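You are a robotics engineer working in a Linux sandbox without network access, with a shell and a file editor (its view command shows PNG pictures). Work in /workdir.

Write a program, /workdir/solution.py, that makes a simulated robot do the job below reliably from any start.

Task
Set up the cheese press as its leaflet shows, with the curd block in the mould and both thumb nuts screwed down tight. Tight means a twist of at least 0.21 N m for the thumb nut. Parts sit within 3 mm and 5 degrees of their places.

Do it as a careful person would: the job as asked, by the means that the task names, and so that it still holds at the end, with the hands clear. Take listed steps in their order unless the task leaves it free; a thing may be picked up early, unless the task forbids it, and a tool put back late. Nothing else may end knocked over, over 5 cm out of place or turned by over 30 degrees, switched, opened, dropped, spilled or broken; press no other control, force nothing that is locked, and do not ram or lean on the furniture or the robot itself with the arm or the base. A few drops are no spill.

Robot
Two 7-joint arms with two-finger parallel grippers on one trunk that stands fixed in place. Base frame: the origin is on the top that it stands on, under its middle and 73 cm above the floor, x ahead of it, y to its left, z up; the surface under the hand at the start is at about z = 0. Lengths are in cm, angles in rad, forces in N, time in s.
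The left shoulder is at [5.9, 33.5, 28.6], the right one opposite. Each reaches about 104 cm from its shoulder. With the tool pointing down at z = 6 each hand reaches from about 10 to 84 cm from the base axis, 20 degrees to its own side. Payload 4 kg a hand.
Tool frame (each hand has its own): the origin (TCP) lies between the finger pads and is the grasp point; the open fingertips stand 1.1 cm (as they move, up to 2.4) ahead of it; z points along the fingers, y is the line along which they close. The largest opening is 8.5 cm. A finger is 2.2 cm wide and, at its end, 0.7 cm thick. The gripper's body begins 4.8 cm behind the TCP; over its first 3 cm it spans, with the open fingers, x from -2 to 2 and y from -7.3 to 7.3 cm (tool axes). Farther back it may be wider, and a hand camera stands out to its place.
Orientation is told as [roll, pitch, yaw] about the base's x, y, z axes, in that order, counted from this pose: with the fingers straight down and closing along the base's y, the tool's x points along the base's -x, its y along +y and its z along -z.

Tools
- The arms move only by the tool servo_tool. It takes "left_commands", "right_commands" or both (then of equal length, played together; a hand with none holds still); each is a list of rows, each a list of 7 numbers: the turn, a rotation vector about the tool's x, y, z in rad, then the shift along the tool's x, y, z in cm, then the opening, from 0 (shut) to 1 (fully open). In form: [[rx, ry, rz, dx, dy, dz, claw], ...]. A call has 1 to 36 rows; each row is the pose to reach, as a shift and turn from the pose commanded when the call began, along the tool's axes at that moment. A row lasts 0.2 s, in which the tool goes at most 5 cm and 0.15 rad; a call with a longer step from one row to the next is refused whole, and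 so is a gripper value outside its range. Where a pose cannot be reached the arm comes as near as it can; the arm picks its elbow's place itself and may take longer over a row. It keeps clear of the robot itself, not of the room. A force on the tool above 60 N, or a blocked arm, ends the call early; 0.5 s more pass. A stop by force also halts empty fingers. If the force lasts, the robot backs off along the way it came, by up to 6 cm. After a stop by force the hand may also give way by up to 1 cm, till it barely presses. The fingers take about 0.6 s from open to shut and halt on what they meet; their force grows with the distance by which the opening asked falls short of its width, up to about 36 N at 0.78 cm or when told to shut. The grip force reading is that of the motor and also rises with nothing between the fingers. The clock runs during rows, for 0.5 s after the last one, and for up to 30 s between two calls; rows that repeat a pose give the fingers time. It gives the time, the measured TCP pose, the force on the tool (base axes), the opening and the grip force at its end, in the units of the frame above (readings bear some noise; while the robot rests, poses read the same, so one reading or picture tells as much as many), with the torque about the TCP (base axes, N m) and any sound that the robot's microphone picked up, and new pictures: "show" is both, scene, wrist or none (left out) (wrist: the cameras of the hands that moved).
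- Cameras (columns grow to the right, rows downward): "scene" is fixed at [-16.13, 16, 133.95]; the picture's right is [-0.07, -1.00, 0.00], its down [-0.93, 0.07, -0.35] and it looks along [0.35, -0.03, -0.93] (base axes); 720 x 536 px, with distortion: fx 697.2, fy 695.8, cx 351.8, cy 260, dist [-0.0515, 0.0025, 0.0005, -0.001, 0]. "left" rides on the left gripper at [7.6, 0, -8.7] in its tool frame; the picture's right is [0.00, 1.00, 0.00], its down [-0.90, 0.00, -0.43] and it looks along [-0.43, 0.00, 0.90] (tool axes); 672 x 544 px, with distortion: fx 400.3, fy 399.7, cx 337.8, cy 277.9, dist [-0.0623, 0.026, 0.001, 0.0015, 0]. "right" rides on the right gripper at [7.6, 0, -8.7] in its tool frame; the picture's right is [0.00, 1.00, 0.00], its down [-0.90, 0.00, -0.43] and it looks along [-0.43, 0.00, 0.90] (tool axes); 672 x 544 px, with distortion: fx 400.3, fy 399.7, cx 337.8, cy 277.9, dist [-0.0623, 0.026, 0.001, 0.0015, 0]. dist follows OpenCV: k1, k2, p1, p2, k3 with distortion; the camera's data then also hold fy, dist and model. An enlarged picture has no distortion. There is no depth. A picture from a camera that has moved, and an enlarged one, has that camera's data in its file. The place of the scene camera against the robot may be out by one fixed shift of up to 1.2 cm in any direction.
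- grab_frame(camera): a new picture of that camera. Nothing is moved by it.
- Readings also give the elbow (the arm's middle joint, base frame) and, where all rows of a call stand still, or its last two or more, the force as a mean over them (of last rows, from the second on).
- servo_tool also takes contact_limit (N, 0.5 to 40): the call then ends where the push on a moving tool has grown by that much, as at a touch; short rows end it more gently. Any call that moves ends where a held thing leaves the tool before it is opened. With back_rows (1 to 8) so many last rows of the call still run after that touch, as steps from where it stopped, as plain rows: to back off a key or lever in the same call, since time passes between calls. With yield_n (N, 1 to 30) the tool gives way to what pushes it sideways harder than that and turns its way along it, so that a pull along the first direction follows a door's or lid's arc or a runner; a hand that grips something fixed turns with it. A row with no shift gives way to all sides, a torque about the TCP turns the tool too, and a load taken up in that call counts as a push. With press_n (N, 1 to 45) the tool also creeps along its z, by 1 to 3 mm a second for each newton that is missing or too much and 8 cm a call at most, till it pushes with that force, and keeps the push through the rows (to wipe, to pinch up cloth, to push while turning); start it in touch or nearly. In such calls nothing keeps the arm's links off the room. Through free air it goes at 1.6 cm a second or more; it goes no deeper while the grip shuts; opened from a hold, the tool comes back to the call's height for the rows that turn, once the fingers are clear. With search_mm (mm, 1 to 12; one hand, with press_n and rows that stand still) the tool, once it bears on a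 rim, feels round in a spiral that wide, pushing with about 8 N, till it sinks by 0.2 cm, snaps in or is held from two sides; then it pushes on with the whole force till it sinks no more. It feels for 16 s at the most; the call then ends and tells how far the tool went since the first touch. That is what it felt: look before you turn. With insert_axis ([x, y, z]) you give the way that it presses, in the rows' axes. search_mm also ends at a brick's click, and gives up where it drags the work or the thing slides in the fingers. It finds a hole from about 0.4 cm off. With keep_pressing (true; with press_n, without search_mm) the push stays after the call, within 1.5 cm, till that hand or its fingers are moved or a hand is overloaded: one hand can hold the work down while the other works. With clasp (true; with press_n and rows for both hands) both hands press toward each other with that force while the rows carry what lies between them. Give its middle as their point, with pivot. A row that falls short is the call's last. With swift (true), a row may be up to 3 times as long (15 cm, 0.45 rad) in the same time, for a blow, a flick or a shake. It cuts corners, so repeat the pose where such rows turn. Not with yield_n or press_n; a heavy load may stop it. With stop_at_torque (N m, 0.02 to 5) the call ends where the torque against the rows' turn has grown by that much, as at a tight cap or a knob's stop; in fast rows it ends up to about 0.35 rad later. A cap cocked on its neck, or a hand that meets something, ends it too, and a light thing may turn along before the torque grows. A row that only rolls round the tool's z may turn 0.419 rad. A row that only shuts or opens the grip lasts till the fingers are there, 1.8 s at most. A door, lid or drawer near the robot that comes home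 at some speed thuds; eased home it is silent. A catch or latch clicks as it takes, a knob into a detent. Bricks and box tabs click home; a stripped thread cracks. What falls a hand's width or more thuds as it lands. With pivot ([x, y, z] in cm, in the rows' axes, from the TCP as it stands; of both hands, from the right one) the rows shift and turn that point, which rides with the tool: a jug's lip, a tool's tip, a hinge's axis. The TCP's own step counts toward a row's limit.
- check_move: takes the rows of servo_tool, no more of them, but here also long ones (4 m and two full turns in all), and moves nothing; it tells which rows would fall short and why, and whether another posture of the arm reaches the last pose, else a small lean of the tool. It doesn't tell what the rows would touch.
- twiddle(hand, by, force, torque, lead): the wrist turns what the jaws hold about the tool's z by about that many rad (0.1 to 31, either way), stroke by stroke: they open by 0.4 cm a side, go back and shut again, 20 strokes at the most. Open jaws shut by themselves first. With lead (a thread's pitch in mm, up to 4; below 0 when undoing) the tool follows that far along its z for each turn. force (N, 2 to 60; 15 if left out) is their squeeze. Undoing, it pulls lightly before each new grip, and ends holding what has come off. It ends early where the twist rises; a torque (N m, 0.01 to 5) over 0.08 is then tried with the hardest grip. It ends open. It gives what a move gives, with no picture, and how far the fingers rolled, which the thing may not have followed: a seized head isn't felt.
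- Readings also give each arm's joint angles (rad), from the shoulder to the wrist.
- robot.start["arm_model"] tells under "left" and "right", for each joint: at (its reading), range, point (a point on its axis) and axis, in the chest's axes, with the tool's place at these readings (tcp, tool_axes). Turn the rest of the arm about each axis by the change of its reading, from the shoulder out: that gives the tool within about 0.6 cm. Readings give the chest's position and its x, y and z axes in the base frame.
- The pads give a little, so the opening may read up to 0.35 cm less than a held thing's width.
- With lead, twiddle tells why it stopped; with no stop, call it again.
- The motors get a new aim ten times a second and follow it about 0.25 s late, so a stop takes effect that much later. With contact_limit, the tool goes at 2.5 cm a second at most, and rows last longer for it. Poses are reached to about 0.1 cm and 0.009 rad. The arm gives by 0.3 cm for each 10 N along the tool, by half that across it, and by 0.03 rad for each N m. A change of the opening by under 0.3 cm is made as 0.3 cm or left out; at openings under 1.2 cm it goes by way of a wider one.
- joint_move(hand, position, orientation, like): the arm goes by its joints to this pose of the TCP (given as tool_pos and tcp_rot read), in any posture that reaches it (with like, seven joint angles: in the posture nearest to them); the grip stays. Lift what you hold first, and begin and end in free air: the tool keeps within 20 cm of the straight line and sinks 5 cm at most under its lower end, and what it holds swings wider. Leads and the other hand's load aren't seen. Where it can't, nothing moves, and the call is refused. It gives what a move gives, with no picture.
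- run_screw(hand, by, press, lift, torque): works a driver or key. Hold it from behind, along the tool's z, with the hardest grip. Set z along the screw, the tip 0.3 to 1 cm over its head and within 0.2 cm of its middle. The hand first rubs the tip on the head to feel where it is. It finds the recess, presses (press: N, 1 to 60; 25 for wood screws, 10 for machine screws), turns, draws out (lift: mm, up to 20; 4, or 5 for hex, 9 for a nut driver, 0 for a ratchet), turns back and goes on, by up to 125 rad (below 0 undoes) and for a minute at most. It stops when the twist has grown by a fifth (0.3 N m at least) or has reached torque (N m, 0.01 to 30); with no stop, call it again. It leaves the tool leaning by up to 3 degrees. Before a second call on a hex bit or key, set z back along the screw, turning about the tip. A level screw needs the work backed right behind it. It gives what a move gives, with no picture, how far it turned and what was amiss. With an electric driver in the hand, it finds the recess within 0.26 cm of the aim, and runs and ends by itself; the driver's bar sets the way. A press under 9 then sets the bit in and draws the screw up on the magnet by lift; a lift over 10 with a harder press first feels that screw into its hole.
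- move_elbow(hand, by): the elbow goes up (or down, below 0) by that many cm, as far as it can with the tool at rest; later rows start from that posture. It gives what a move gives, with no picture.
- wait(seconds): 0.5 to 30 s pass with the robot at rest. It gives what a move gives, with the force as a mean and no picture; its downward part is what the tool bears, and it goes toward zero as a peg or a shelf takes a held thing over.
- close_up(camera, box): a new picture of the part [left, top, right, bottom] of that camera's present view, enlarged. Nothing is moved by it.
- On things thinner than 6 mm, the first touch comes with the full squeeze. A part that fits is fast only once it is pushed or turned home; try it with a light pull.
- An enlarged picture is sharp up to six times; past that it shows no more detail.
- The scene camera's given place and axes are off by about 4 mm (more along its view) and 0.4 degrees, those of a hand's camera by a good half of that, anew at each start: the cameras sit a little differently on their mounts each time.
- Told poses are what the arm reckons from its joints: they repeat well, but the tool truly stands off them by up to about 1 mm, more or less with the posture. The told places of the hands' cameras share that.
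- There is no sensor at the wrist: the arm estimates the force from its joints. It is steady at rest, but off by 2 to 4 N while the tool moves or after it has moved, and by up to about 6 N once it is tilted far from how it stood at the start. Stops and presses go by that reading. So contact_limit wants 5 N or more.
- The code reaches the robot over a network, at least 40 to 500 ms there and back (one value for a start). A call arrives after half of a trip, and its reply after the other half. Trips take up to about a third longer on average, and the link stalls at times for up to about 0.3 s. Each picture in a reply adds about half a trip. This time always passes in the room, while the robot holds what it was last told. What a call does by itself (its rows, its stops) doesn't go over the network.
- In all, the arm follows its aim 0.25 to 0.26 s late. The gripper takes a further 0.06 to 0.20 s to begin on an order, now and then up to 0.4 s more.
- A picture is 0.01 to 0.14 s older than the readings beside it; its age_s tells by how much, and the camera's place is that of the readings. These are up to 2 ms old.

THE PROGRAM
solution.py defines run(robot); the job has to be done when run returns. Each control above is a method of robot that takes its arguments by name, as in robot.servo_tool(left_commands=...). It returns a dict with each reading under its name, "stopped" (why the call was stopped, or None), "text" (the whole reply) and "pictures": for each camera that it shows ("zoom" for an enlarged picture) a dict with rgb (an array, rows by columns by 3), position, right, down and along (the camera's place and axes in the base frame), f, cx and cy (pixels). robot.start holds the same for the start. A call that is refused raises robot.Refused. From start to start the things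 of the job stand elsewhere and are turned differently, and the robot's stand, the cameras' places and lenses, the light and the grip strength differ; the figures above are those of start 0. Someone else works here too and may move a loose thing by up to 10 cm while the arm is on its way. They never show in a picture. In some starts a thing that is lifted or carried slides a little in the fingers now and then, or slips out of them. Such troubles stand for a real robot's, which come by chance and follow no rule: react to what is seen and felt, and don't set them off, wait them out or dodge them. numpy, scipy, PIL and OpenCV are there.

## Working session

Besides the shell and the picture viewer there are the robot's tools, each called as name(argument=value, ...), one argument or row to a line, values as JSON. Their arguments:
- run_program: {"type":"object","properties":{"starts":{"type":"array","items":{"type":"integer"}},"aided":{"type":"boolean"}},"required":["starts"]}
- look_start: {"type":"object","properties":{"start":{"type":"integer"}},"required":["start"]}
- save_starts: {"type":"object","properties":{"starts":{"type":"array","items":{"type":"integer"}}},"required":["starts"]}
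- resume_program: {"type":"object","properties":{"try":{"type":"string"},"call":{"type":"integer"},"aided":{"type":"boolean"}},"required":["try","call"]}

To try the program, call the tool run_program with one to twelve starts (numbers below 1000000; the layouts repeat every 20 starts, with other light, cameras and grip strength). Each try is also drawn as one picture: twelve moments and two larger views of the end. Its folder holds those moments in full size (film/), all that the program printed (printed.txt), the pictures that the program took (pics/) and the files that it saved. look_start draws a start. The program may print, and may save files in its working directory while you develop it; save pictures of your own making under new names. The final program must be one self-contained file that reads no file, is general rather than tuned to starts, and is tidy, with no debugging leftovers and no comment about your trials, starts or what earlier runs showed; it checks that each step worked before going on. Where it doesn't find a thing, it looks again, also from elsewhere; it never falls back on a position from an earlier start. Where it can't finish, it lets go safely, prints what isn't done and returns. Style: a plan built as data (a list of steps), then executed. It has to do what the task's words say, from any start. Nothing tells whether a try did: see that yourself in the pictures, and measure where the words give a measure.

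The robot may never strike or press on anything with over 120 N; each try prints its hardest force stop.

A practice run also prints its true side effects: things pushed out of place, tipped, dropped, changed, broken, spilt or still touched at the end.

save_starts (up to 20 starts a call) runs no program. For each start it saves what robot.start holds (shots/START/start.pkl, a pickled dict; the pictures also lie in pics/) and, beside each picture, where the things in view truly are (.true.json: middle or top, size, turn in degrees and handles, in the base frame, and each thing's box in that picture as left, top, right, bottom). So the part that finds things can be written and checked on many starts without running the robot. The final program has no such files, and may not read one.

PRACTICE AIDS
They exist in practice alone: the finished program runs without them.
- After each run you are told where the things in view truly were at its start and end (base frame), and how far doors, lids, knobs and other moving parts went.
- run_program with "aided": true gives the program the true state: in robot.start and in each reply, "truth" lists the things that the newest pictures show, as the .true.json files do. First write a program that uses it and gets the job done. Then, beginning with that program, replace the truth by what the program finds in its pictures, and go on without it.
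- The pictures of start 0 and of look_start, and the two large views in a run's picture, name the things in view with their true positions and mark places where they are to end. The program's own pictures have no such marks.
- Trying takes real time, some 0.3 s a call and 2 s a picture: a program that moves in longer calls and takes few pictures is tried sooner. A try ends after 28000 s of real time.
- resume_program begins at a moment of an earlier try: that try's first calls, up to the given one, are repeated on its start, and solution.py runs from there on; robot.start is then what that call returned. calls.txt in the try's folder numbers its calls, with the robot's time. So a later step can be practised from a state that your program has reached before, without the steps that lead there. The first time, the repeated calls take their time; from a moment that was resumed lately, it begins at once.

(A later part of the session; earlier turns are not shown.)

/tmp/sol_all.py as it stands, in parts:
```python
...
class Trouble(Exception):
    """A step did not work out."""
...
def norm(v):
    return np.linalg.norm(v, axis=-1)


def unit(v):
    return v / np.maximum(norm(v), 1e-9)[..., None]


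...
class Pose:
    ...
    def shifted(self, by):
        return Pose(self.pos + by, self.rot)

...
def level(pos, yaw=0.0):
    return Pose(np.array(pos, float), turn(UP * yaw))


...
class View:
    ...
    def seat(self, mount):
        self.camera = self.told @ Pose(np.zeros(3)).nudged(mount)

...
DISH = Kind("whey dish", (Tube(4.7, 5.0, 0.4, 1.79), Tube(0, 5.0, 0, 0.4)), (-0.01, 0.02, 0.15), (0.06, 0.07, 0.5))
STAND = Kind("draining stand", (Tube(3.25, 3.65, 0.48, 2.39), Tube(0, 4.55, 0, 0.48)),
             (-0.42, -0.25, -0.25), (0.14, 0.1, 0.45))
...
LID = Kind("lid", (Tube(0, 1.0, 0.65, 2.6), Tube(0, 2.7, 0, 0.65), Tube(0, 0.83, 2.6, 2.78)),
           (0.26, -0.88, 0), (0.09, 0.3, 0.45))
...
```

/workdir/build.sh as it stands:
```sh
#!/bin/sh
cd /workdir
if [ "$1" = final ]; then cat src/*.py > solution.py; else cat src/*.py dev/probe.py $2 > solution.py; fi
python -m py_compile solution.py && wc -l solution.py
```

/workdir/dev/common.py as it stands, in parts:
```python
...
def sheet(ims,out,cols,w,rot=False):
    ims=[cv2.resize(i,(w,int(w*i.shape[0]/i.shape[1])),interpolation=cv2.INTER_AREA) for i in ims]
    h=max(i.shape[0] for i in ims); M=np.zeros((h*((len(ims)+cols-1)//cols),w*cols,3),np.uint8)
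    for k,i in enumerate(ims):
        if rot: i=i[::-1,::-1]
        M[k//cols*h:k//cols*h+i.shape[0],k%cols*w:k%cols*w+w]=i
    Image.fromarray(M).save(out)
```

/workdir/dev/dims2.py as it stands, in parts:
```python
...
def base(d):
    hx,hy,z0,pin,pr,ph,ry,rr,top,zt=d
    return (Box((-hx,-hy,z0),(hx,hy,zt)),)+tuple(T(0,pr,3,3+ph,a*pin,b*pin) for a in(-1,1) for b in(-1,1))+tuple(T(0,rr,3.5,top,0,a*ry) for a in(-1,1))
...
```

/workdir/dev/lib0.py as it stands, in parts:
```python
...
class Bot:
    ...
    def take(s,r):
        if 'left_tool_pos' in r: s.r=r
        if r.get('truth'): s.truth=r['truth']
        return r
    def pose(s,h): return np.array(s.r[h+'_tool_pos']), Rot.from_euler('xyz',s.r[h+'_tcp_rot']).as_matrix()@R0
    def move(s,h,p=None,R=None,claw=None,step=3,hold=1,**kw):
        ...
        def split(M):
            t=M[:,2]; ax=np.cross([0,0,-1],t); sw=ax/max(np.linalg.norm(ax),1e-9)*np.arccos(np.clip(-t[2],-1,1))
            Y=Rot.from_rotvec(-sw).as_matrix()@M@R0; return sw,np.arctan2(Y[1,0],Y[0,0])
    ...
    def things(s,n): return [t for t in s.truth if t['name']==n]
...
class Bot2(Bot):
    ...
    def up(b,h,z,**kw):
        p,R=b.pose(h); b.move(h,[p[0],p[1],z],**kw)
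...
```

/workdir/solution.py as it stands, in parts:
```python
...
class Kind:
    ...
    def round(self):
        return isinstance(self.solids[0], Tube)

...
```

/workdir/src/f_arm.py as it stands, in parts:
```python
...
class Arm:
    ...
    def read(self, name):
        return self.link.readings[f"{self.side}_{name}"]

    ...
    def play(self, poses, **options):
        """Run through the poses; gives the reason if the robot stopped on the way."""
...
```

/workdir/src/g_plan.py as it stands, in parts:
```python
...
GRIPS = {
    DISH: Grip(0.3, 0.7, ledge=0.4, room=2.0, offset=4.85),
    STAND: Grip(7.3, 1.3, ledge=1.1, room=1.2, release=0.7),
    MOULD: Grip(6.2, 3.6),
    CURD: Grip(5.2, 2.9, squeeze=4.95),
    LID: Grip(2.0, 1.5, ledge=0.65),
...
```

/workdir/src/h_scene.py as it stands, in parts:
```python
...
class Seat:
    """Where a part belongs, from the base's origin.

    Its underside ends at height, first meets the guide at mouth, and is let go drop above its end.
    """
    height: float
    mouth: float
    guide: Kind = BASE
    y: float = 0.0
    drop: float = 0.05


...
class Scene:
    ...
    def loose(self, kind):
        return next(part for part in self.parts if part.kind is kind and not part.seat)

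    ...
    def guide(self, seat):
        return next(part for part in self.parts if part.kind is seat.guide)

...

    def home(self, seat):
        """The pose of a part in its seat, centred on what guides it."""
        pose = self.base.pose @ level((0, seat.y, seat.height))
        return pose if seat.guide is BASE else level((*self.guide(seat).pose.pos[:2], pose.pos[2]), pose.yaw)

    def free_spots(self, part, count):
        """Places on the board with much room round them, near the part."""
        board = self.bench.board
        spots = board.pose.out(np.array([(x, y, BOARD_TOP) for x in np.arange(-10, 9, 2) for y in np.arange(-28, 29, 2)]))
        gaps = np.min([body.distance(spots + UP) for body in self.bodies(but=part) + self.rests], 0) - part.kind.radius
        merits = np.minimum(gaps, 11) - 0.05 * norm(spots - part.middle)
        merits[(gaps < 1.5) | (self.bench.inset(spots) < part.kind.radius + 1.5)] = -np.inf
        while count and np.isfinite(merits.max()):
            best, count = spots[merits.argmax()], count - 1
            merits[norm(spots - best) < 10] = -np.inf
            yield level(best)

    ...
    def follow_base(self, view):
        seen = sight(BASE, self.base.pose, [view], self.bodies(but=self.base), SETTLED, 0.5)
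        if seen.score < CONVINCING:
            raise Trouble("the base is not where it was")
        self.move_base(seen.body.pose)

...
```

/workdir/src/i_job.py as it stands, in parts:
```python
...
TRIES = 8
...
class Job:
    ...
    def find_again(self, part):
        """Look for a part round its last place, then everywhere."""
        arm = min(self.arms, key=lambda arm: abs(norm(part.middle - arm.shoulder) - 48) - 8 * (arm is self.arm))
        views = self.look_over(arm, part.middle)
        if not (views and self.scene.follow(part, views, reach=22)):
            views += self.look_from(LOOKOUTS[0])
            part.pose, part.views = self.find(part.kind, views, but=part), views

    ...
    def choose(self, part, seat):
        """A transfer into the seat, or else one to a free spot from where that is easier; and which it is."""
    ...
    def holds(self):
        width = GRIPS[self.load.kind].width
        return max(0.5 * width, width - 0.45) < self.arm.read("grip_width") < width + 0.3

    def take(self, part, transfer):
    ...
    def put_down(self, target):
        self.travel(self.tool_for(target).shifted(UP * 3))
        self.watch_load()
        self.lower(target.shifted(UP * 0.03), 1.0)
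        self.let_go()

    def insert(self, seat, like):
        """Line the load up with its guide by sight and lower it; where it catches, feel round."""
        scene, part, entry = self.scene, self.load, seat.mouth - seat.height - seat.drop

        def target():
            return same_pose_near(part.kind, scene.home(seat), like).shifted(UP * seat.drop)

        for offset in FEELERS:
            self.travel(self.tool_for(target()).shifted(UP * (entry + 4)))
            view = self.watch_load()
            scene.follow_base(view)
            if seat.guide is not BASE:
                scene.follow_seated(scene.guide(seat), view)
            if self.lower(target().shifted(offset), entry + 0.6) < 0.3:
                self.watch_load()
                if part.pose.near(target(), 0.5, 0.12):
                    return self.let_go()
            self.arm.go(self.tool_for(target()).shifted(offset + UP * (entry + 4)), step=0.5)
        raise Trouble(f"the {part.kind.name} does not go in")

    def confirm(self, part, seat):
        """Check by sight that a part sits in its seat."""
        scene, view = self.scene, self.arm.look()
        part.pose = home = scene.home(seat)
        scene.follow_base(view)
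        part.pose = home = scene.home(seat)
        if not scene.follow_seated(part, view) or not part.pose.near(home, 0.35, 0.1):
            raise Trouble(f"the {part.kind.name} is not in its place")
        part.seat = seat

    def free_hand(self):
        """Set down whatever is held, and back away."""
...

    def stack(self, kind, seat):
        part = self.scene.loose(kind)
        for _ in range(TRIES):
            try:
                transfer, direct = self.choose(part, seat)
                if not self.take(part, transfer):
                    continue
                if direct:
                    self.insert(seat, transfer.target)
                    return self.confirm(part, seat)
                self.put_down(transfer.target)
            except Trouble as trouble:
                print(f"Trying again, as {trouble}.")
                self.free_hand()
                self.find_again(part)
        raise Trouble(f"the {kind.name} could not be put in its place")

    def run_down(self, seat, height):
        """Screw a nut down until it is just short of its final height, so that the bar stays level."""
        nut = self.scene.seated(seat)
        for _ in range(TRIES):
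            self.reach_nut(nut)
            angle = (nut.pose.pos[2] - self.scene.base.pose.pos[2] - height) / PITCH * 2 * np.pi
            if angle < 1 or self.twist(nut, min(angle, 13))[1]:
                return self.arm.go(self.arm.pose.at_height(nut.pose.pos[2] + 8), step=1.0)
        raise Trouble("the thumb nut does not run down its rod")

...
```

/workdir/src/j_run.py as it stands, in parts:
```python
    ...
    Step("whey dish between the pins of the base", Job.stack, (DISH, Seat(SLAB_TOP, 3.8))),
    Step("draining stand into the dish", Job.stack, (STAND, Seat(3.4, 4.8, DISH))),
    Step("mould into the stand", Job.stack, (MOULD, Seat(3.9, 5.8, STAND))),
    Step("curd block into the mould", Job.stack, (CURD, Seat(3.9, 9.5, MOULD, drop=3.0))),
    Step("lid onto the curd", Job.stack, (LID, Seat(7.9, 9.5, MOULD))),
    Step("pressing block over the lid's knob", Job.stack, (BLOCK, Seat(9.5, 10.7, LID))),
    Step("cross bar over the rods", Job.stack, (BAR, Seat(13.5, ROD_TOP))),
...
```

run_program(
  starts=[19],
  aided=true,
)

```text
start 19: the program ran to its end; ended at 263 s after 107 calls; force stops 0; side effects: none; picture: runs/016_start19/film.png
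truly, at the start (base frame, cm): whey dish middle [43.5, 21.7, 1.9], turned -57.0 degrees; draining stand middle [22.4, 22.9, 2.2], turned 149.0 degrees; cheese mould middle [48.6, -11.3, 3.8], turned -96.0 degrees; curd block middle [47.6, -22.6, 3.0], turned -74.0 degrees; mould lid middle [36.5, -11.5, 2.4], turned -90.0 degrees; pressing block middle [39.0, -22.4, 3.0], turned -36.0 degrees; cross bar middle [25.5, 4.0, 3.0], turned -90.0 degrees; spacer collar middle [21.3, -9.5, 1.6], turned -14.0 degrees; spacer collar middle [31.6, -17.8, 1.6], turned 168.0 degrees; thumb nut middle [15.5, -17.2, 0.8], turned 98.0 degrees; thumb nut middle [15.9, -27.2, 0.8], turned -149.0 degrees; cheese press base middle [40.5, 4.0, 10.3], turned -90.0 degrees; cheese press leaflet middle [64.5, 4.0, 13.3], turned -90.0 degrees; blue work board middle [37.0, 4.0, 1.1], turned -90.0 degrees; lid middle [66.5, -38.0, 16.7], turned -90.0 degrees; teal t-shirt middle [38.8, -41.0, 3.2], its own corners (two of the hem, then the upper outer ends) [[30.9, -41.5, 0.1], [38.1, -40.7, 0.1], [43.7, -50.9, 0.1], [33.3, -33.4, 0.1]], the middle of its top edge [47.2, -43.3, 0.5], 20% lying open
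truly, at the end (base frame, cm): whey dish middle [40.6, 4.0, 4.9], turned -39.0 degrees; draining stand middle [40.7, 4.0, 5.6], turned 119.0 degrees; cheese mould middle [40.7, 4.0, 7.7], turned -81.0 degrees; curd block middle [47.4, -22.9, 3.0], turned -66.0 degrees; mould lid middle [36.5, -11.5, 2.4], turned -90.0 degrees; pressing block middle [39.0, -22.4, 3.0], turned -36.0 degrees; cross bar middle [25.5, 4.0, 3.0], turned -90.0 degrees; spacer collar middle [21.3, -9.5, 1.6], turned -14.0 degrees; spacer collar middle [31.6, -17.8, 1.6], turned 168.0 degrees; thumb nut middle [15.5, -17.2, 0.8], turned 98.0 degrees; thumb nut middle [15.9, -27.2, 0.8], turned -149.0 degrees; cheese press base middle [40.5, 4.0, 10.3], turned -90.0 degrees; blue work board middle [37.0, 4.0, 1.1], turned -90.0 degrees; teal t-shirt middle [38.8, -41.0, 3.2], its own corners (two of the hem, then the upper outer ends) [[30.9, -41.5, 0.1], [38.1, -40.7, 0.1], [43.7, -50.9, 0.1], [33.3, -33.4, 0.1]], the middle of its top edge [47.2, -43.3, 0.5], 20% lying open; cheese press leaflet middle [64.5, 4.0, 13.3], turned -90.0 degrees; glass storage jar middle [66.5, -38.0, 8.2], turned -90.0 degrees
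Trying again, as the right hand was stopped: stopped in row 8 (right hand): the held thing left the tool; the commanded pose is now the measured one.
Stopped, as the curd block has slipped. Not done: curd block into the mould; lid onto the curd; pressing block over the lid's knob; cross bar over the rods; collar onto a rod; collar onto a rod; thumb nut onto a rod; thumb nut onto a rod; run a thumb nut down; run a thumb nut down; tighten both thumb nuts; take the hands clear.
```

```bash
cd /workdir && cat runs/016_start19/log.txt; tail -12 runs/016_start19/calls.txt | cut -c1-250; ls runs/016_start19/pics | tail -6
```

```text
[34 t83] survey [([0.02, 0.08, 0.06], [0.05, -0.09, -0.0]), ([0.24, -0.05, 0.33], [0.04, -0.08, -0.0])] base [40.5, 4.0, 2.5] t0; cross bar [25.5, 4.0, 3.0] t0; whey dish [43.5, 21.7, 1.9] t0; draining stand [22.4, 22.9, 2.2] t0; mould [48.6, -11.3, 3.8] t0; lid [36.6, -11.4, 2.4] t0; thumb nut [15.6, -17.0, 0.7] t0; thumb nut [16.0, -27.1, 0.7] t0; curd block [47.7, -22.4, 3.0] t0; pressing block [39.1, -22.3, 3.0] t0; collar [21.4, -9.4, 1.6] t0; collar [31.7, -17.7, 1.6] t0
[34 t83] CHOOSE whey dish left cost 1.0 yaw 75>90 lean 0>0 to [40.5, 4.0, 4.1] direct
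[40 t133]   follow True whey dish at [43.5, 21.7, 1.9] tilt 0 err [-0.03, 0.0, -0.0] ttilt 0 0.76/387/0.07 0.62/1153/0.02 +2
[45 t142]  take True w 0.39 21.9 0.65/444/0.04 j3 -0.623
[48 t147]   load whey dish at [40.5, 3.9, 9.6] tilt 1 err [-0.12, -0.05, -0.0] ttilt 1 0.49/405/0.08 0.65/412/0.20
[48 t147]   base at [40.5, 4.0, 2.5] tilt 0 err [-0.01, -0.03, -7.77] ttilt 0 dyaw -0.1 0.85/227/0.03
[51 t154]   lower left -0.03 F [0.2, 1.0, 0.8]
[52 t154]   load whey dish at [40.5, 3.9, 5.0] tilt 0 err [-0.06, -0.08, -0.11] ttilt 1 0.63/397/0.07 0.66/404/0.15
[55 t158]   base at [40.5, 4.0, 2.5] tilt 0 err [0.03, -0.05, -7.77] ttilt 0 dyaw -0.0 0.87/314/0.04
[55 t158]   seated True whey dish at [40.6, 3.9, 5.0] tilt 0 err [0.01, -0.06, 0.05] ttilt 0 0.66/353/0.09
[55 t158]  confirm whey dish at [40.6, 3.9, 5.0] tilt 0 err [0.01, -0.06, 0.05] ttilt 0 off [0.09, -0.01, -0.0]
[55 t158] CHOOSE draining stand right cost 2.1 yaw -105>-135 lean 0>0 to [40.6, 3.9, 4.5] direct
[60 t175]   follow True draining stand at [22.4, 22.9, 2.2] tilt 0 err [-0.0, 0.04, -0.0] ttilt 0 0.69/369/0.06 0.32/355/0.35 +22
[66 t186]  take True w 7.25 24.1 0.58/559/0.04 j3 -0.717
[69 t193]   load draining stand at [40.6, 4.0, 11.1] tilt 0 err [-0.01, -0.02, -0.03] ttilt 0 0.59/516/0.05 0.61/517/0.08
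[69 t193]   base at [40.6, 4.0, 2.5] tilt 0 err [0.07, 0.03, -7.77] ttilt 0 dyaw 0.1 0.77/247/0.09
[69 t193]   seated True whey dish at [40.6, 4.0, 4.9] tilt 0 err [0.02, -0.03, 0.05] ttilt 0 0.58/206/0.06
[72 t201]   lower left -0.02 F [-0.2, -1.1, 0.1]
[73 t201]   load draining stand at [40.6, 4.0, 5.7] tilt 0 err [0.0, -0.01, -0.01] ttilt 0 0.54/517/0.03 0.53/520/0.12
[76 t204]   base at [40.5, 4.1, 2.5] tilt 0 err [0.04, 0.06, -7.78] ttilt 0 dyaw -0.1 0.76/409/0.05
[76 t204]   seated True draining stand at [40.7, 4.0, 5.6] tilt 0 err [0.06, -0.02, 0.04] ttilt 0 0.70/295/0.08
[76 t204]  confirm draining stand at [40.7, 4.0, 5.6] tilt 0 err [0.06, -0.02, 0.04] ttilt 0 off [0.08, -0.02, -0.0]
[76 t204] CHOOSE mould right cost 0.1 yaw -150>-135 lean 0>0 to [40.7, 4.0, 5.0] direct
[79 t209]   follow True mould at [48.6, -11.3, 3.8] tilt 0 err [0.02, 0.04, -0.01] ttilt 0 0.86/215/0.04 0.82/692/0.02 +2
[85 t222]  take True w 6.12 25.0 0.71/128/0.05 +3 j3 -0.59
[88 t227]   load mould at [40.8, 4.1, 13.9] tilt 0 err [-0.0, 0.06, 0.18] ttilt 0 0.60/274/0.05 0.70/263/0.23
[88 t227]   base at [40.6, 4.1, 2.5] tilt 0 err [0.09, 0.06, -7.78] ttilt 0 dyaw 0.1 0.87/291/0.05
[88 t227]   seated True draining stand at [40.7, 4.0, 5.6] tilt 0 err [0.08, -0.02, 0.04] ttilt 0 0.79/190/0.03
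[91 t236]   lower left 0.09 F [-0.8, 0.4, 1.0]
[92 t236]   load mould at [40.7, 4.0, 7.9] tilt 0 err [0.06, 0.09, 0.17] ttilt 0 0.57/264/0.02 0.56/266/0.05
[95 t240]   base at [40.6, 4.1, 2.5] tilt 0 err [0.07, 0.08, -7.78] ttilt 0 dyaw -0.1 0.76/396/0.03
[95 t240]   seated True mould at [40.7, 4.0, 7.7] tilt 0 err [0.01, 0.02, 0.04] ttilt 0 0.78/157/0.05
[95 t240]  confirm mould at [40.7, 4.0, 7.7] tilt 0 err [0.01, 0.02, 0.04] ttilt 0 off [0.05, 0.01, -0.0]
[95 t240] CHOOSE curd block right cost 1.1 yaw -165>-135 lean 0>0 to [40.7, 4.0, 7.9] direct
[98 t247]   follow True curd block at [47.7, -22.5, 3.0] tilt 0 err [0.06, 0.07, 0.0] ttilt 0 0.81/151/0.10 0.61/361/0.01 +2
[103 t257]  take True w 5.13 4.5 0.66/157/0.06 +1 j3 -0.524
[104 t259]   STOP servo_tool stopped in row 8 (right hand): the held thing left the tool; the commanded pose is now the F [0.4, -1.0, -2.1]
[107 t263] TROUBLE in watch_load the curd block has slipped 0.00/181/0.08 0.00/163/1.41
96 245.8 s servo_tool
97 246.8 s servo_tool
98 246.9 s grab_frame
99 248.5 s servo_tool
100 253.5 s servo_tool
101 253.6 s grab_frame
102 255.1 s servo_tool
103 256.7 s servo_tool
104 259.0 s servo_tool
105 262.3 s servo_tool
106 263.3 s servo_tool
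107 263.4 s grab_frame
120_right.json
120_right.png
123_right.json
123_right.png
130_right.json
130_right.png
```

```bash
cd /workdir && cat dev/lib0.py > solution.py && cat >> solution.py <<'E'
def run(robot):
    b=Bot2(robot); h='right'; b.claw[h]=4.95/8.5
    def t(tag):
        b.take(robot.grab_frame(camera=h)); c=b.things('curd block')[0]; p,R=b.pose(h)
        print(tag,b.r['time'],'rel',np.round(np.array(c['centre'])-p,2),c['tilt'],'z',p[2],'w',b.r[h+'_grip_width'],b.r[h+'_grasp_force'],b.r[h+'_force'])
    t('closed'); z=b.pose(h)[0][2]
    for dz in (0.5,1.5):
        b.up(h,z+dz,step=0.5); t('up')
    for k in range(3):
        b.take(robot.wait(seconds=3)); t('wait')
    for dz in (3,6,12,18):
        r=b.move(h,[*b.pose(h)[0][:2],z+dz],step=1); t('up'); print(r['stopped'])
E
```

```text
(no output)
```

resume_program(
  try="runs/016_start19",
  call=102,
  aided=true,
)

```text
start 19: the program ran to its end; ended at 277 s after 19 calls; force stops 0; side effects: none; picture: runs/017_start19/film.png
truly, at the start (base frame, cm): whey dish middle [43.5, 21.7, 1.9], turned -57.0 degrees; draining stand middle [22.4, 22.9, 2.2], turned 149.0 degrees; cheese mould middle [48.6, -11.3, 3.8], turned -96.0 degrees; curd block middle [47.6, -22.6, 3.0], turned -74.0 degrees; mould lid middle [36.5, -11.5, 2.4], turned -90.0 degrees; pressing block middle [39.0, -22.4, 3.0], turned -36.0 degrees; cross bar middle [25.5, 4.0, 3.0], turned -90.0 degrees; spacer collar middle [21.3, -9.5, 1.6], turned -14.0 degrees; spacer collar middle [31.6, -17.8, 1.6], turned 168.0 degrees; thumb nut middle [15.5, -17.2, 0.8], turned 98.0 degrees; thumb nut middle [15.9, -27.2, 0.8], turned -149.0 degrees; cheese press base middle [40.5, 4.0, 10.3], turned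 -90.0 degrees; cheese press leaflet middle [64.5, 4.0, 13.3], turned -90.0 degrees; blue work board middle [37.0, 4.0, 1.1], turned -90.0 degrees; lid middle [66.5, -38.0, 16.7], turned -90.0 degrees; teal t-shirt middle [38.8, -41.0, 3.2], its own corners (two of the hem, then the upper outer ends) [[30.9, -41.5, 0.1], [38.1, -40.7, 0.1], [43.7, -50.9, 0.1], [33.3, -33.4, 0.1]], the middle of its top edge [47.2, -43.3, 0.5], 20% lying open
truly, at the end (base frame, cm): whey dish middle [40.6, 4.0, 4.9], turned -39.0 degrees; draining stand middle [40.7, 4.0, 5.6], turned 119.0 degrees; cheese mould middle [40.7, 4.0, 7.7], turned -81.0 degrees; curd block middle [47.5, -22.7, 3.0], turned -67.0 degrees; mould lid middle [36.5, -11.5, 2.4], turned -90.0 degrees; pressing block middle [39.0, -22.4, 3.0], turned -36.0 degrees; cross bar middle [25.5, 4.0, 3.0], turned -90.0 degrees; spacer collar middle [21.3, -9.5, 1.6], turned -14.0 degrees; spacer collar middle [31.6, -17.8, 1.6], turned 168.0 degrees; thumb nut middle [15.5, -17.2, 0.8], turned 98.0 degrees; thumb nut middle [15.9, -27.2, 0.8], turned -149.0 degrees; lid middle [66.5, -38.0, 16.7], turned -90.0 degrees; teal t-shirt middle [38.8, -41.0, 3.2], its own corners (two of the hem, then the upper outer ends) [[30.9, -41.5, 0.1], [38.1, -40.7, 0.1], [43.7, -50.9, 0.1], [33.3, -33.4, 0.1]], the middle of its top edge [47.2, -43.3, 0.5], 20% lying open; glass storage jar middle [66.5, -38.0, 8.2], turned -90.0 degrees; cheese press base middle [40.5, 4.0, 10.3], turned -90.0 degrees; cheese press leaflet middle [64.5, 4.0, 13.3], turned -90.0 degrees
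closed 255.1 rel [-0.06 -0.08 -2.96] 0 z 5.96 w 5.13 4.3 [-1.7, -0.5, -0.7]
up 256.4 rel [-0.03 -0.02 -2.93] 0 z 6.43 w 5.13 4.6 [-0.1, 1.2, -3.2]
up 258.0 rel [-0.07 -0.02 -3.  ] 0 z 7.5 w 5.13 4.2 [0.7, 0.2, -2.5]
wait 261.7 rel [-0.06 -0.02 -2.99] 0 z 7.49 w 5.13 4.9 [0.7, 0.2, -2.5]
wait 265.5 rel [-0.06 -0.03 -2.99] 0 z 7.49 w 5.13 4.3 [0.7, 0.1, -2.6]
wait 269.2 rel [-0.06 -0.02 -2.99] 0 z 7.49 w 5.13 4.0 [0.7, 0.2, -2.7]
up 270.6 rel [-0.05 -0.06 -3.01] 0 z 9.01 w 5.13 4.0 [-0.8, 1.4, -2.9]
None
up 272.1 rel [-0.07 -0.05 -2.94] 0 z 11.94 w 5.13 3.9 [0.4, -1.1, -2.6]
None
up 274.4 rel [-0.07 -0.04 -2.91] 0 z 17.91 w 5.13 4.1 [0.1, -1.0, -3.5]
None
up 276.7 rel [ -0.14  -0.14 -21.01] 0 z 24.01 w 4.92 0.1 [0.5, -0.4, -1.3]
stopped in row 8 (right hand): the held thing left the tool; the commanded pose is now the measured one
```

```bash
cd /workdir && python - <<'E'
p='src/i_job.py'; s=open(p).read()
s=s.replace('''        width = GRIPS[self.load.kind].width
        return max(0.5 * width, width - 0.45) < self.arm.read("grip_width") < width + 0.3
''','''        width, read = GRIPS[self.load.kind].width, self.arm.read
        return max(0.5 * width, width - 0.45) < read("grip_width") < width + 0.3 and read("grasp_force") > 1.5
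''')
a=s.index('    def stack(self'); b=s.index('    def run_down')
s=s[:a]+'''    def stack(self, kind, seat):
        part, troubled = self.scene.loose(kind), False
        for _ in range(TRIES):
            try:
                if troubled:
                    self.free_hand()
                    self.find_again(part)
                    troubled = False
                transfer, direct = self.choose(part, seat)
                if not self.take(part, transfer):
                    continue
                if direct:
                    self.insert(seat, transfer.target)
                    return self.confirm(part, seat)
                self.put_down(transfer.target)
            except Trouble as trouble:
                print(f"Trying again, as {trouble}.")
                troubled = True
        raise Trouble(f"the {kind.name} could not be put in its place")

'''+s[b:]
s=s.replace('''        part.pose = home = scene.home(seat)
        scene.follow_base(view)
''','''        scene.follow_base(view)
''')
open(p,'w').write(s)
p='src/h_scene.py'; s=open(p).read()
a=s.index('    def home(self'); b=s.index('    def free_spots')
s=s[:a]+'''    def home(self, seat):
        """The pose of a part in its seat: on the base's axis, as far as its guide leaves it free."""
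        pose = self.base.pose @ level((0, seat.y, seat.height))
        astray = (self.guide(seat).pose.pos - self.base.pose.pos) * (1, 1, 0)
        return pose.shifted(unit(astray) * max(norm(astray) - seat.play, 0))

'''+s[b:]
s=s.replace('''    Its underside ends at height, first meets the guide at mouth, and is let go drop above its end.
''','''    Its underside ends at height, first meets the guide at mouth, and is let go drop above its end.
    It may be set off the guide's middle by play.
''').replace("    y: float = 0.0\n    drop","    play: float = 0.0\n    y: float = 0.0\n    drop")
open(p,'w').write(s)
p='src/j_run.py'; s=open(p).read()
s=s.replace("4.8, DISH)","4.8, DISH, play=0.07)").replace("5.8, STAND)","5.8, STAND, play=0.07)").replace("10.7, LID)","10.7, LID, play=0.05)")
open(p,'w').write(s)
E
./build.sh
```

```text
1476 solution.py
```

run_program(
  starts=[19],
  aided=true,
)

```text
start 19: the program ran to its end; ended at 904 s after 429 calls; force stops 0; side effects: press follower is still touched; picture: runs/018_start19/film.png
truly, at the start (base frame, cm): whey dish middle [43.5, 21.7, 1.9], turned -57.0 degrees; draining stand middle [22.4, 22.9, 2.2], turned 149.0 degrees; cheese mould middle [48.6, -11.3, 3.8], turned -96.0 degrees; curd block middle [47.6, -22.6, 3.0], turned -74.0 degrees; mould lid middle [36.5, -11.5, 2.4], turned -90.0 degrees; pressing block middle [39.0, -22.4, 3.0], turned -36.0 degrees; cross bar middle [25.5, 4.0, 3.0], turned -90.0 degrees; spacer collar middle [21.3, -9.5, 1.6], turned -14.0 degrees; spacer collar middle [31.6, -17.8, 1.6], turned 168.0 degrees; thumb nut middle [15.5, -17.2, 0.8], turned 98.0 degrees; thumb nut middle [15.9, -27.2, 0.8], turned -149.0 degrees; cheese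 press base middle [40.5, 4.0, 10.3], turned -90.0 degrees; cheese press leaflet middle [64.5, 4.0, 13.3], turned -90.0 degrees; blue work board middle [37.0, 4.0, 1.1], turned -90.0 degrees; lid middle [66.5, -38.0, 16.7], turned -90.0 degrees; teal t-shirt middle [38.8, -41.0, 3.2], its own corners (two of the hem, then the upper outer ends) [[30.9, -41.5, 0.1], [38.1, -40.7, 0.1], [43.7, -50.9, 0.1], [33.3, -33.4, 0.1]], the middle of its top edge [47.2, -43.3, 0.5], 20% lying open
truly, at the end (base frame, cm): whey dish middle [40.7, 4.0, 4.9], turned -57.0 degrees; draining stand middle [40.6, 4.0, 5.6], turned 122.0 degrees; cheese mould middle [40.7, 4.0, 7.7], turned -81.0 degrees; curd block middle [40.7, 4.0, 6.9], turned -40.0 degrees; mould lid middle [40.8, 4.0, 10.3], turned 0.0 degrees; pressing block middle [39.0, -22.4, 3.0], turned -36.0 degrees; cross bar middle [25.5, 4.0, 3.0], turned -90.0 degrees; spacer collar middle [21.3, -9.5, 1.6], turned -14.0 degrees; spacer collar middle [31.6, -17.8, 1.6], turned 168.0 degrees; thumb nut middle [15.5, -17.2, 0.8], turned 98.0 degrees; thumb nut middle [15.9, -27.2, 0.8], turned -149.0 degrees; cheese press base middle [40.5, 4.0, 10.3], turned -90.0 degrees; blue work board middle [37.0, 4.0, 1.1], turned -90.0 degrees; cheese press leaflet middle [64.5, 4.0, 13.3], turned -90.0 degrees; red napkin middle [36.5, 54.8, 1.7], its own corners [[34.4, 65.2, 0.1], [27.1, 53.6, 0.5], [35.6, 40.4, 2.6], [46.7, 60.4, 0.1]], 35% lying open; lid middle [66.5, 61.0, 16.7], turned -90.0 degrees
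Trying again, as the left hand was stopped: stopped in row 9 (left hand): the held thing left the tool; the commanded pose is now the measured one.
Trying again, as the curd block has slipped.
Trying again, as the lid has slipped.
Trying again, as the lid has slipped.
Trying again, as the lid has slipped.
Trying again, as the lid has slipped.
Trying again, as the lid has slipped.
Trying again, as the lid has slipped.
Trying again, as the lid has slipped.
Trying again, as the lid has slipped.
Stopped, as the lid could not be put in its place. Not done: lid onto the curd; pressing block over the lid's knob; cross bar over the rods; collar onto a rod; collar onto a rod; thumb nut onto a rod; thumb nut onto a rod; run a thumb nut down; run a thumb nut down; tighten both thumb nuts; take the hands clear.
```

```bash
cd /workdir && sed -n '2,75p' runs/018_start19/log.txt | cut -c1-190
```

```text
[34 t82] CHOOSE whey dish left cost 1.0 yaw 75>90 lean 0>0 to [40.5, 4.0, 4.1] direct
[40 t133]   follow True whey dish at [43.5, 21.7, 1.9] tilt 0 err [-0.01, 0.0, -0.0] ttilt 0 0.75/380/0.03 0.65/1146/0.01 +2
[46 t142]  take True w 0.39 22.1 0.66/443/0.03 j3 -0.602
[47 t144]   STOP servo_tool stopped in row 9 (left hand): the held thing left the tool; the commanded pose is now the  F [0.5, 1.4, -0.3]
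[49 t148]  hand freed
[58 t166]   follow True whey dish at [43.9, 21.8, 1.9] tilt 0 err [0.0, -0.05, 0.0] ttilt 0 0.10/674/0.58 0.70/771/0.24 +26
[58 t166]  found again whey dish at [43.9, 21.8, 1.9] tilt 0 err [0.0, -0.05, 0.0] ttilt 0
[58 t166] CHOOSE whey dish left cost 0.9 yaw 90>90 lean 0>0 to [40.5, 4.0, 4.1] direct
[61 t175]   follow True whey dish at [43.9, 21.8, 1.9] tilt 0 err [-0.03, -0.02, 0.0] ttilt 0 0.75/385/0.07 0.71/1158/0.03 +2
[67 t184]  take True w 0.28 20.7 0.66/445/0.03 j3 -0.553
[70 t190]   load whey dish at [40.6, 3.9, 9.6] tilt 1 err [-0.04, -0.06, -0.08] ttilt 1 0.56/401/0.12 0.67/398/0.15
[70 t190]   base at [40.5, 4.0, 2.5] tilt 0 err [0.01, -0.02, -7.78] ttilt 0 dyaw -0.1 0.85/227/0.00
[73 t196]   lower left 0.01 F [-0.5, -0.5, -0.2]
[74 t196]   load whey dish at [40.6, 3.9, 5.0] tilt 0 err [-0.03, -0.09, 0.01] ttilt 1 0.64/399/0.03 0.67/400/0.04
[77 t200]   base at [40.5, 3.9, 2.5] tilt 0 err [0.02, -0.06, -7.77] ttilt 0 dyaw 0.0 0.91/318/0.03
[77 t200]   seated True whey dish at [40.6, 3.9, 5.0] tilt 0 err [-0.05, -0.06, 0.05] ttilt 0 0.67/351/0.13
[77 t200]  confirm whey dish at [40.6, 3.9, 5.0] tilt 0 err [-0.05, -0.06, 0.05] ttilt 0 off [0.13, -0.0, -0.0]
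[77 t200] CHOOSE draining stand right cost 2.2 yaw -105>-135 lean 0>0 to [40.6, 3.9, 4.5] direct
[82 t217]   follow True draining stand at [22.4, 22.9, 2.2] tilt 0 err [-0.01, 0.03, -0.01] ttilt 0 0.68/368/0.06 0.35/355/0.37 +22
[88 t228]  take True w 7.25 25.0 0.56/561/0.04 j3 -0.75
[91 t235]   load draining stand at [40.6, 4.0, 11.0] tilt 0 err [-0.02, 0.07, -0.07] ttilt 1 0.58/513/0.05 0.59/514/0.06
[91 t235]   base at [40.6, 4.1, 2.5] tilt 0 err [0.06, 0.08, -7.77] ttilt 0 dyaw 0.2 0.77/248/0.15
[91 t235]   seated True whey dish at [40.7, 4.0, 4.9] tilt 0 err [-0.04, 0.02, 0.05] ttilt 0 0.63/211/0.06
[94 t243]   lower left -0.06 F [0.1, 0.8, -1.2]
[95 t243]   load draining stand at [40.6, 4.1, 5.7] tilt 0 err [-0.01, 0.06, -0.04] ttilt 1 0.52/513/0.05 0.55/516/0.12
[98 t247]   base at [40.5, 4.1, 2.5] tilt 0 err [0.04, 0.07, -7.78] ttilt 0 dyaw -0.0 0.72/407/0.03
[98 t247]   seated True draining stand at [40.6, 4.1, 5.6] tilt 0 err [0.04, 0.08, 0.04] ttilt 0 0.68/301/0.09
[98 t247]  confirm draining stand at [40.6, 4.1, 5.6] tilt 0 err [0.04, 0.08, 0.04] ttilt 0 off [0.08, 0.04, -0.0]
[98 t247] CHOOSE mould right cost 0.1 yaw -150>-135 lean 0>0 to [40.6, 4.1, 5.0] direct
[101 t252]   follow True mould at [48.6, -11.3, 3.8] tilt 0 err [0.02, 0.04, -0.01] ttilt 0 0.84/214/0.06 0.75/692/0.03 +2
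[107 t264]  take True w 6.12 23.9 0.70/129/0.09 +3 j3 -0.639
[110 t269]   load mould at [40.6, 4.2, 13.8] tilt 0 err [-0.01, 0.06, 0.11] ttilt 0 0.57/278/0.08 0.69/273/0.19
[110 t269]   base at [40.6, 4.1, 2.5] tilt 0 err [0.08, 0.06, -7.78] ttilt 0 dyaw 0.2 0.89/291/0.05
[110 t269]   seated True draining stand at [40.7, 4.1, 5.6] tilt 0 err [0.06, 0.08, 0.04] ttilt 0 0.80/180/0.03
[113 t278]   lower left 0.06 F [0.5, 0.8, 0.6]
[114 t278]   load mould at [40.6, 4.0, 7.9] tilt 0 err [-0.02, 0.11, 0.15] ttilt 0 0.54/272/0.02 0.59/274/0.16
[117 t282]   base at [40.6, 4.1, 2.5] tilt 0 err [0.08, 0.08, -7.78] ttilt 0 dyaw 0.0 0.78/388/0.03
[117 t282]   seated True mould at [40.6, 4.0, 7.7] tilt 0 err [0.03, 0.09, 0.04] ttilt 0 0.80/159/0.10
[117 t282]  confirm mould at [40.6, 4.0, 7.7] tilt 0 err [0.03, 0.09, 0.04] ttilt 0 off [0.06, -0.08, -0.0]
[117 t282] CHOOSE curd block right cost 1.1 yaw -165>-135 lean 0>0 to [40.6, 4.0, 7.9] direct
[120 t289]   follow True curd block at [47.7, -22.5, 3.0] tilt 0 err [0.06, 0.08, 0.0] ttilt 0 0.80/151/0.13 0.56/358/0.01 +2
[126 t300]  take True w 5.13 4.2 0.63/157/0.09 +1 j3 -0.571
[129 t306]   load curd block at [40.7, 4.1, 16.4] tilt 6 err [0.08, 0.14, 0.09] ttilt 0 0.42/203/0.05 0.50/204/0.17
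[129 t306]   base at [40.6, 4.1, 2.5] tilt 0 err [0.09, 0.11, -7.78] ttilt 0 dyaw 0.2 0.81/308/0.03
[129 t306]   seated True mould at [40.6, 4.0, 7.7] tilt 0 err [0.0, 0.11, 0.03] ttilt 0 0.88/102/0.04
[132 t316]   lower left -0.05 F [-0.7, 0.5, -1.3]
[133 t316] TROUBLE in watch_load the curd block has slipped 0.31/205/0.03 0.38/194/0.77
[136 t323]   load curd block at [31.5, 28.1, 5.9] tilt 6 err [0.0, -0.03, -0.08] ttilt 6 0.45/204/0.03 0.81/204/0.12
[139 t328]   lower left -0.03 F [1.2, 0.6, -2.1]
[142 t334]  hand freed
[153 t356]   follow True curd block at [31.7, 28.2, 3.0] tilt 0 err [-0.01, -0.04, 0.0] ttilt 0 0.76/296/0.03 0.76/295/0.00 +2
[153 t356]  found again curd block at [31.7, 28.2, 3.0] tilt 0 err [-0.01, -0.04, 0.0] ttilt 0
[153 t356] CHOOSE curd block right cost 2.0 yaw -120>-135 lean 0>0 to [40.6, 4.0, 7.9] direct
[158 t374]   follow True curd block at [31.7, 28.2, 3.0] tilt 0 err [-0.01, 0.01, 0.0] ttilt 0 0.81/153/0.06 0.72/449/0.02 +2
[164 t385]  take True w 5.13 5.4 0.89/234/0.02 j3 -0.737
[167 t392]   load curd block at [40.5, 3.9, 16.6] tilt 1 err [-0.06, 0.03, -0.0] ttilt 1 0.79/201/0.09 0.79/202/0.10
[167 t392]   base at [40.6, 4.1, 2.5] tilt 0 err [0.07, 0.09, -7.78] ttilt 0 dyaw 0.2 0.81/318/0.02
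[167 t392]   seated True mould at [40.6, 4.0, 7.7] tilt 0 err [-0.03, 0.07, 0.03] ttilt 0 0.93/102/0.03
[170 t402]   lower left 0.03 F [1.2, 1.4, -2.6]
[171 t402]   load curd block at [40.6, 4.0, 10.0] tilt 0 err [-0.03, 0.02, -0.04] ttilt 0 0.63/202/0.03 0.48/187/1.13
[174 t405]   base at [40.6, 4.1, 2.5] tilt 0 err [0.07, 0.09, -7.78] ttilt 0 dyaw -0.0 0.82/369/0.00
[174 t405]   seated True curd block at [40.7, 4.1, 6.9] tilt 0 err [0.06, 0.06, 0.04] ttilt 0 0.55/62/0.15
[174 t405]  confirm curd block at [40.7, 4.1, 6.9] tilt 0 err [0.06, 0.06, 0.04] ttilt 0 off [0.11, 0.1, -0.0]
[174 t405] CHOOSE lid right cost 1.6 yaw -165>-135 lean 0>0 to [40.5, 4.0, 9.0] direct
[177 t412]   follow True lid at [36.5, -11.4, 2.4] tilt 0 err [0.02, 0.09, -0.01] ttilt 0 0.72/160/0.07 0.56/441/0.01 +2
[183 t422]  take True w 1.96 24.4 0.64/185/0.08 +1 j3 -0.616
[186 t427]   load lid at [40.5, 3.9, 15.9] tilt 0 err [-0.04, -0.01, 0.02] ttilt 1 0.41/155/0.11 0.47/153/0.14
[186 t427]   base at [40.6, 4.1, 2.5] tilt 0 err [0.08, 0.08, -7.79] ttilt 0 dyaw 0.1 0.77/331/0.01
[186 t427]   seated True mould at [40.6, 4.0, 7.7] tilt 0 err [-0.01, 0.08, 0.03] ttilt 0 0.90/104/0.02
[189 t435]   lower left -0.00 F [-0.8, -0.4, -2.1]
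[190 t435] TROUBLE in watch_load the lid has slipped 0.14/149/0.22 0.22/142/1.68
[193 t441]   load lid at [45.6, -13.8, 5.5] tilt 2 err [-0.05, -0.01, 0.13] ttilt 0 0.72/156/0.02 0.83/151/0.16
[196 t447]   lower left 0.16 F [-0.3, 0.5, 3.1]
[199 t452]  hand freed
```

```bash
cd /workdir && python - <<'E'
import sys; sys.path.insert(0,'dev')
from common import *
fs=sorted(glob.glob('runs/018_start19/pics/*_left.png')+glob.glob('runs/018_start19/pics/*_right.png'),key=os.path.basename)
fs=[f for f in fs if not os.path.basename(f).startswith('000')]
calls=[l.split() for l in open('runs/018_start19/calls.txt')]
g=[int(c[0]) for c in calls if c[-1]=='grab_frame']
print(len(fs),len(g))
idx=dict(zip(g,fs))
sheet([np.array(Image.open(idx[k]).convert('RGB')) for k in (129,133,136,186,190,193)],'/tmp/m.png',3,560)
E
```

```text
103 103
```

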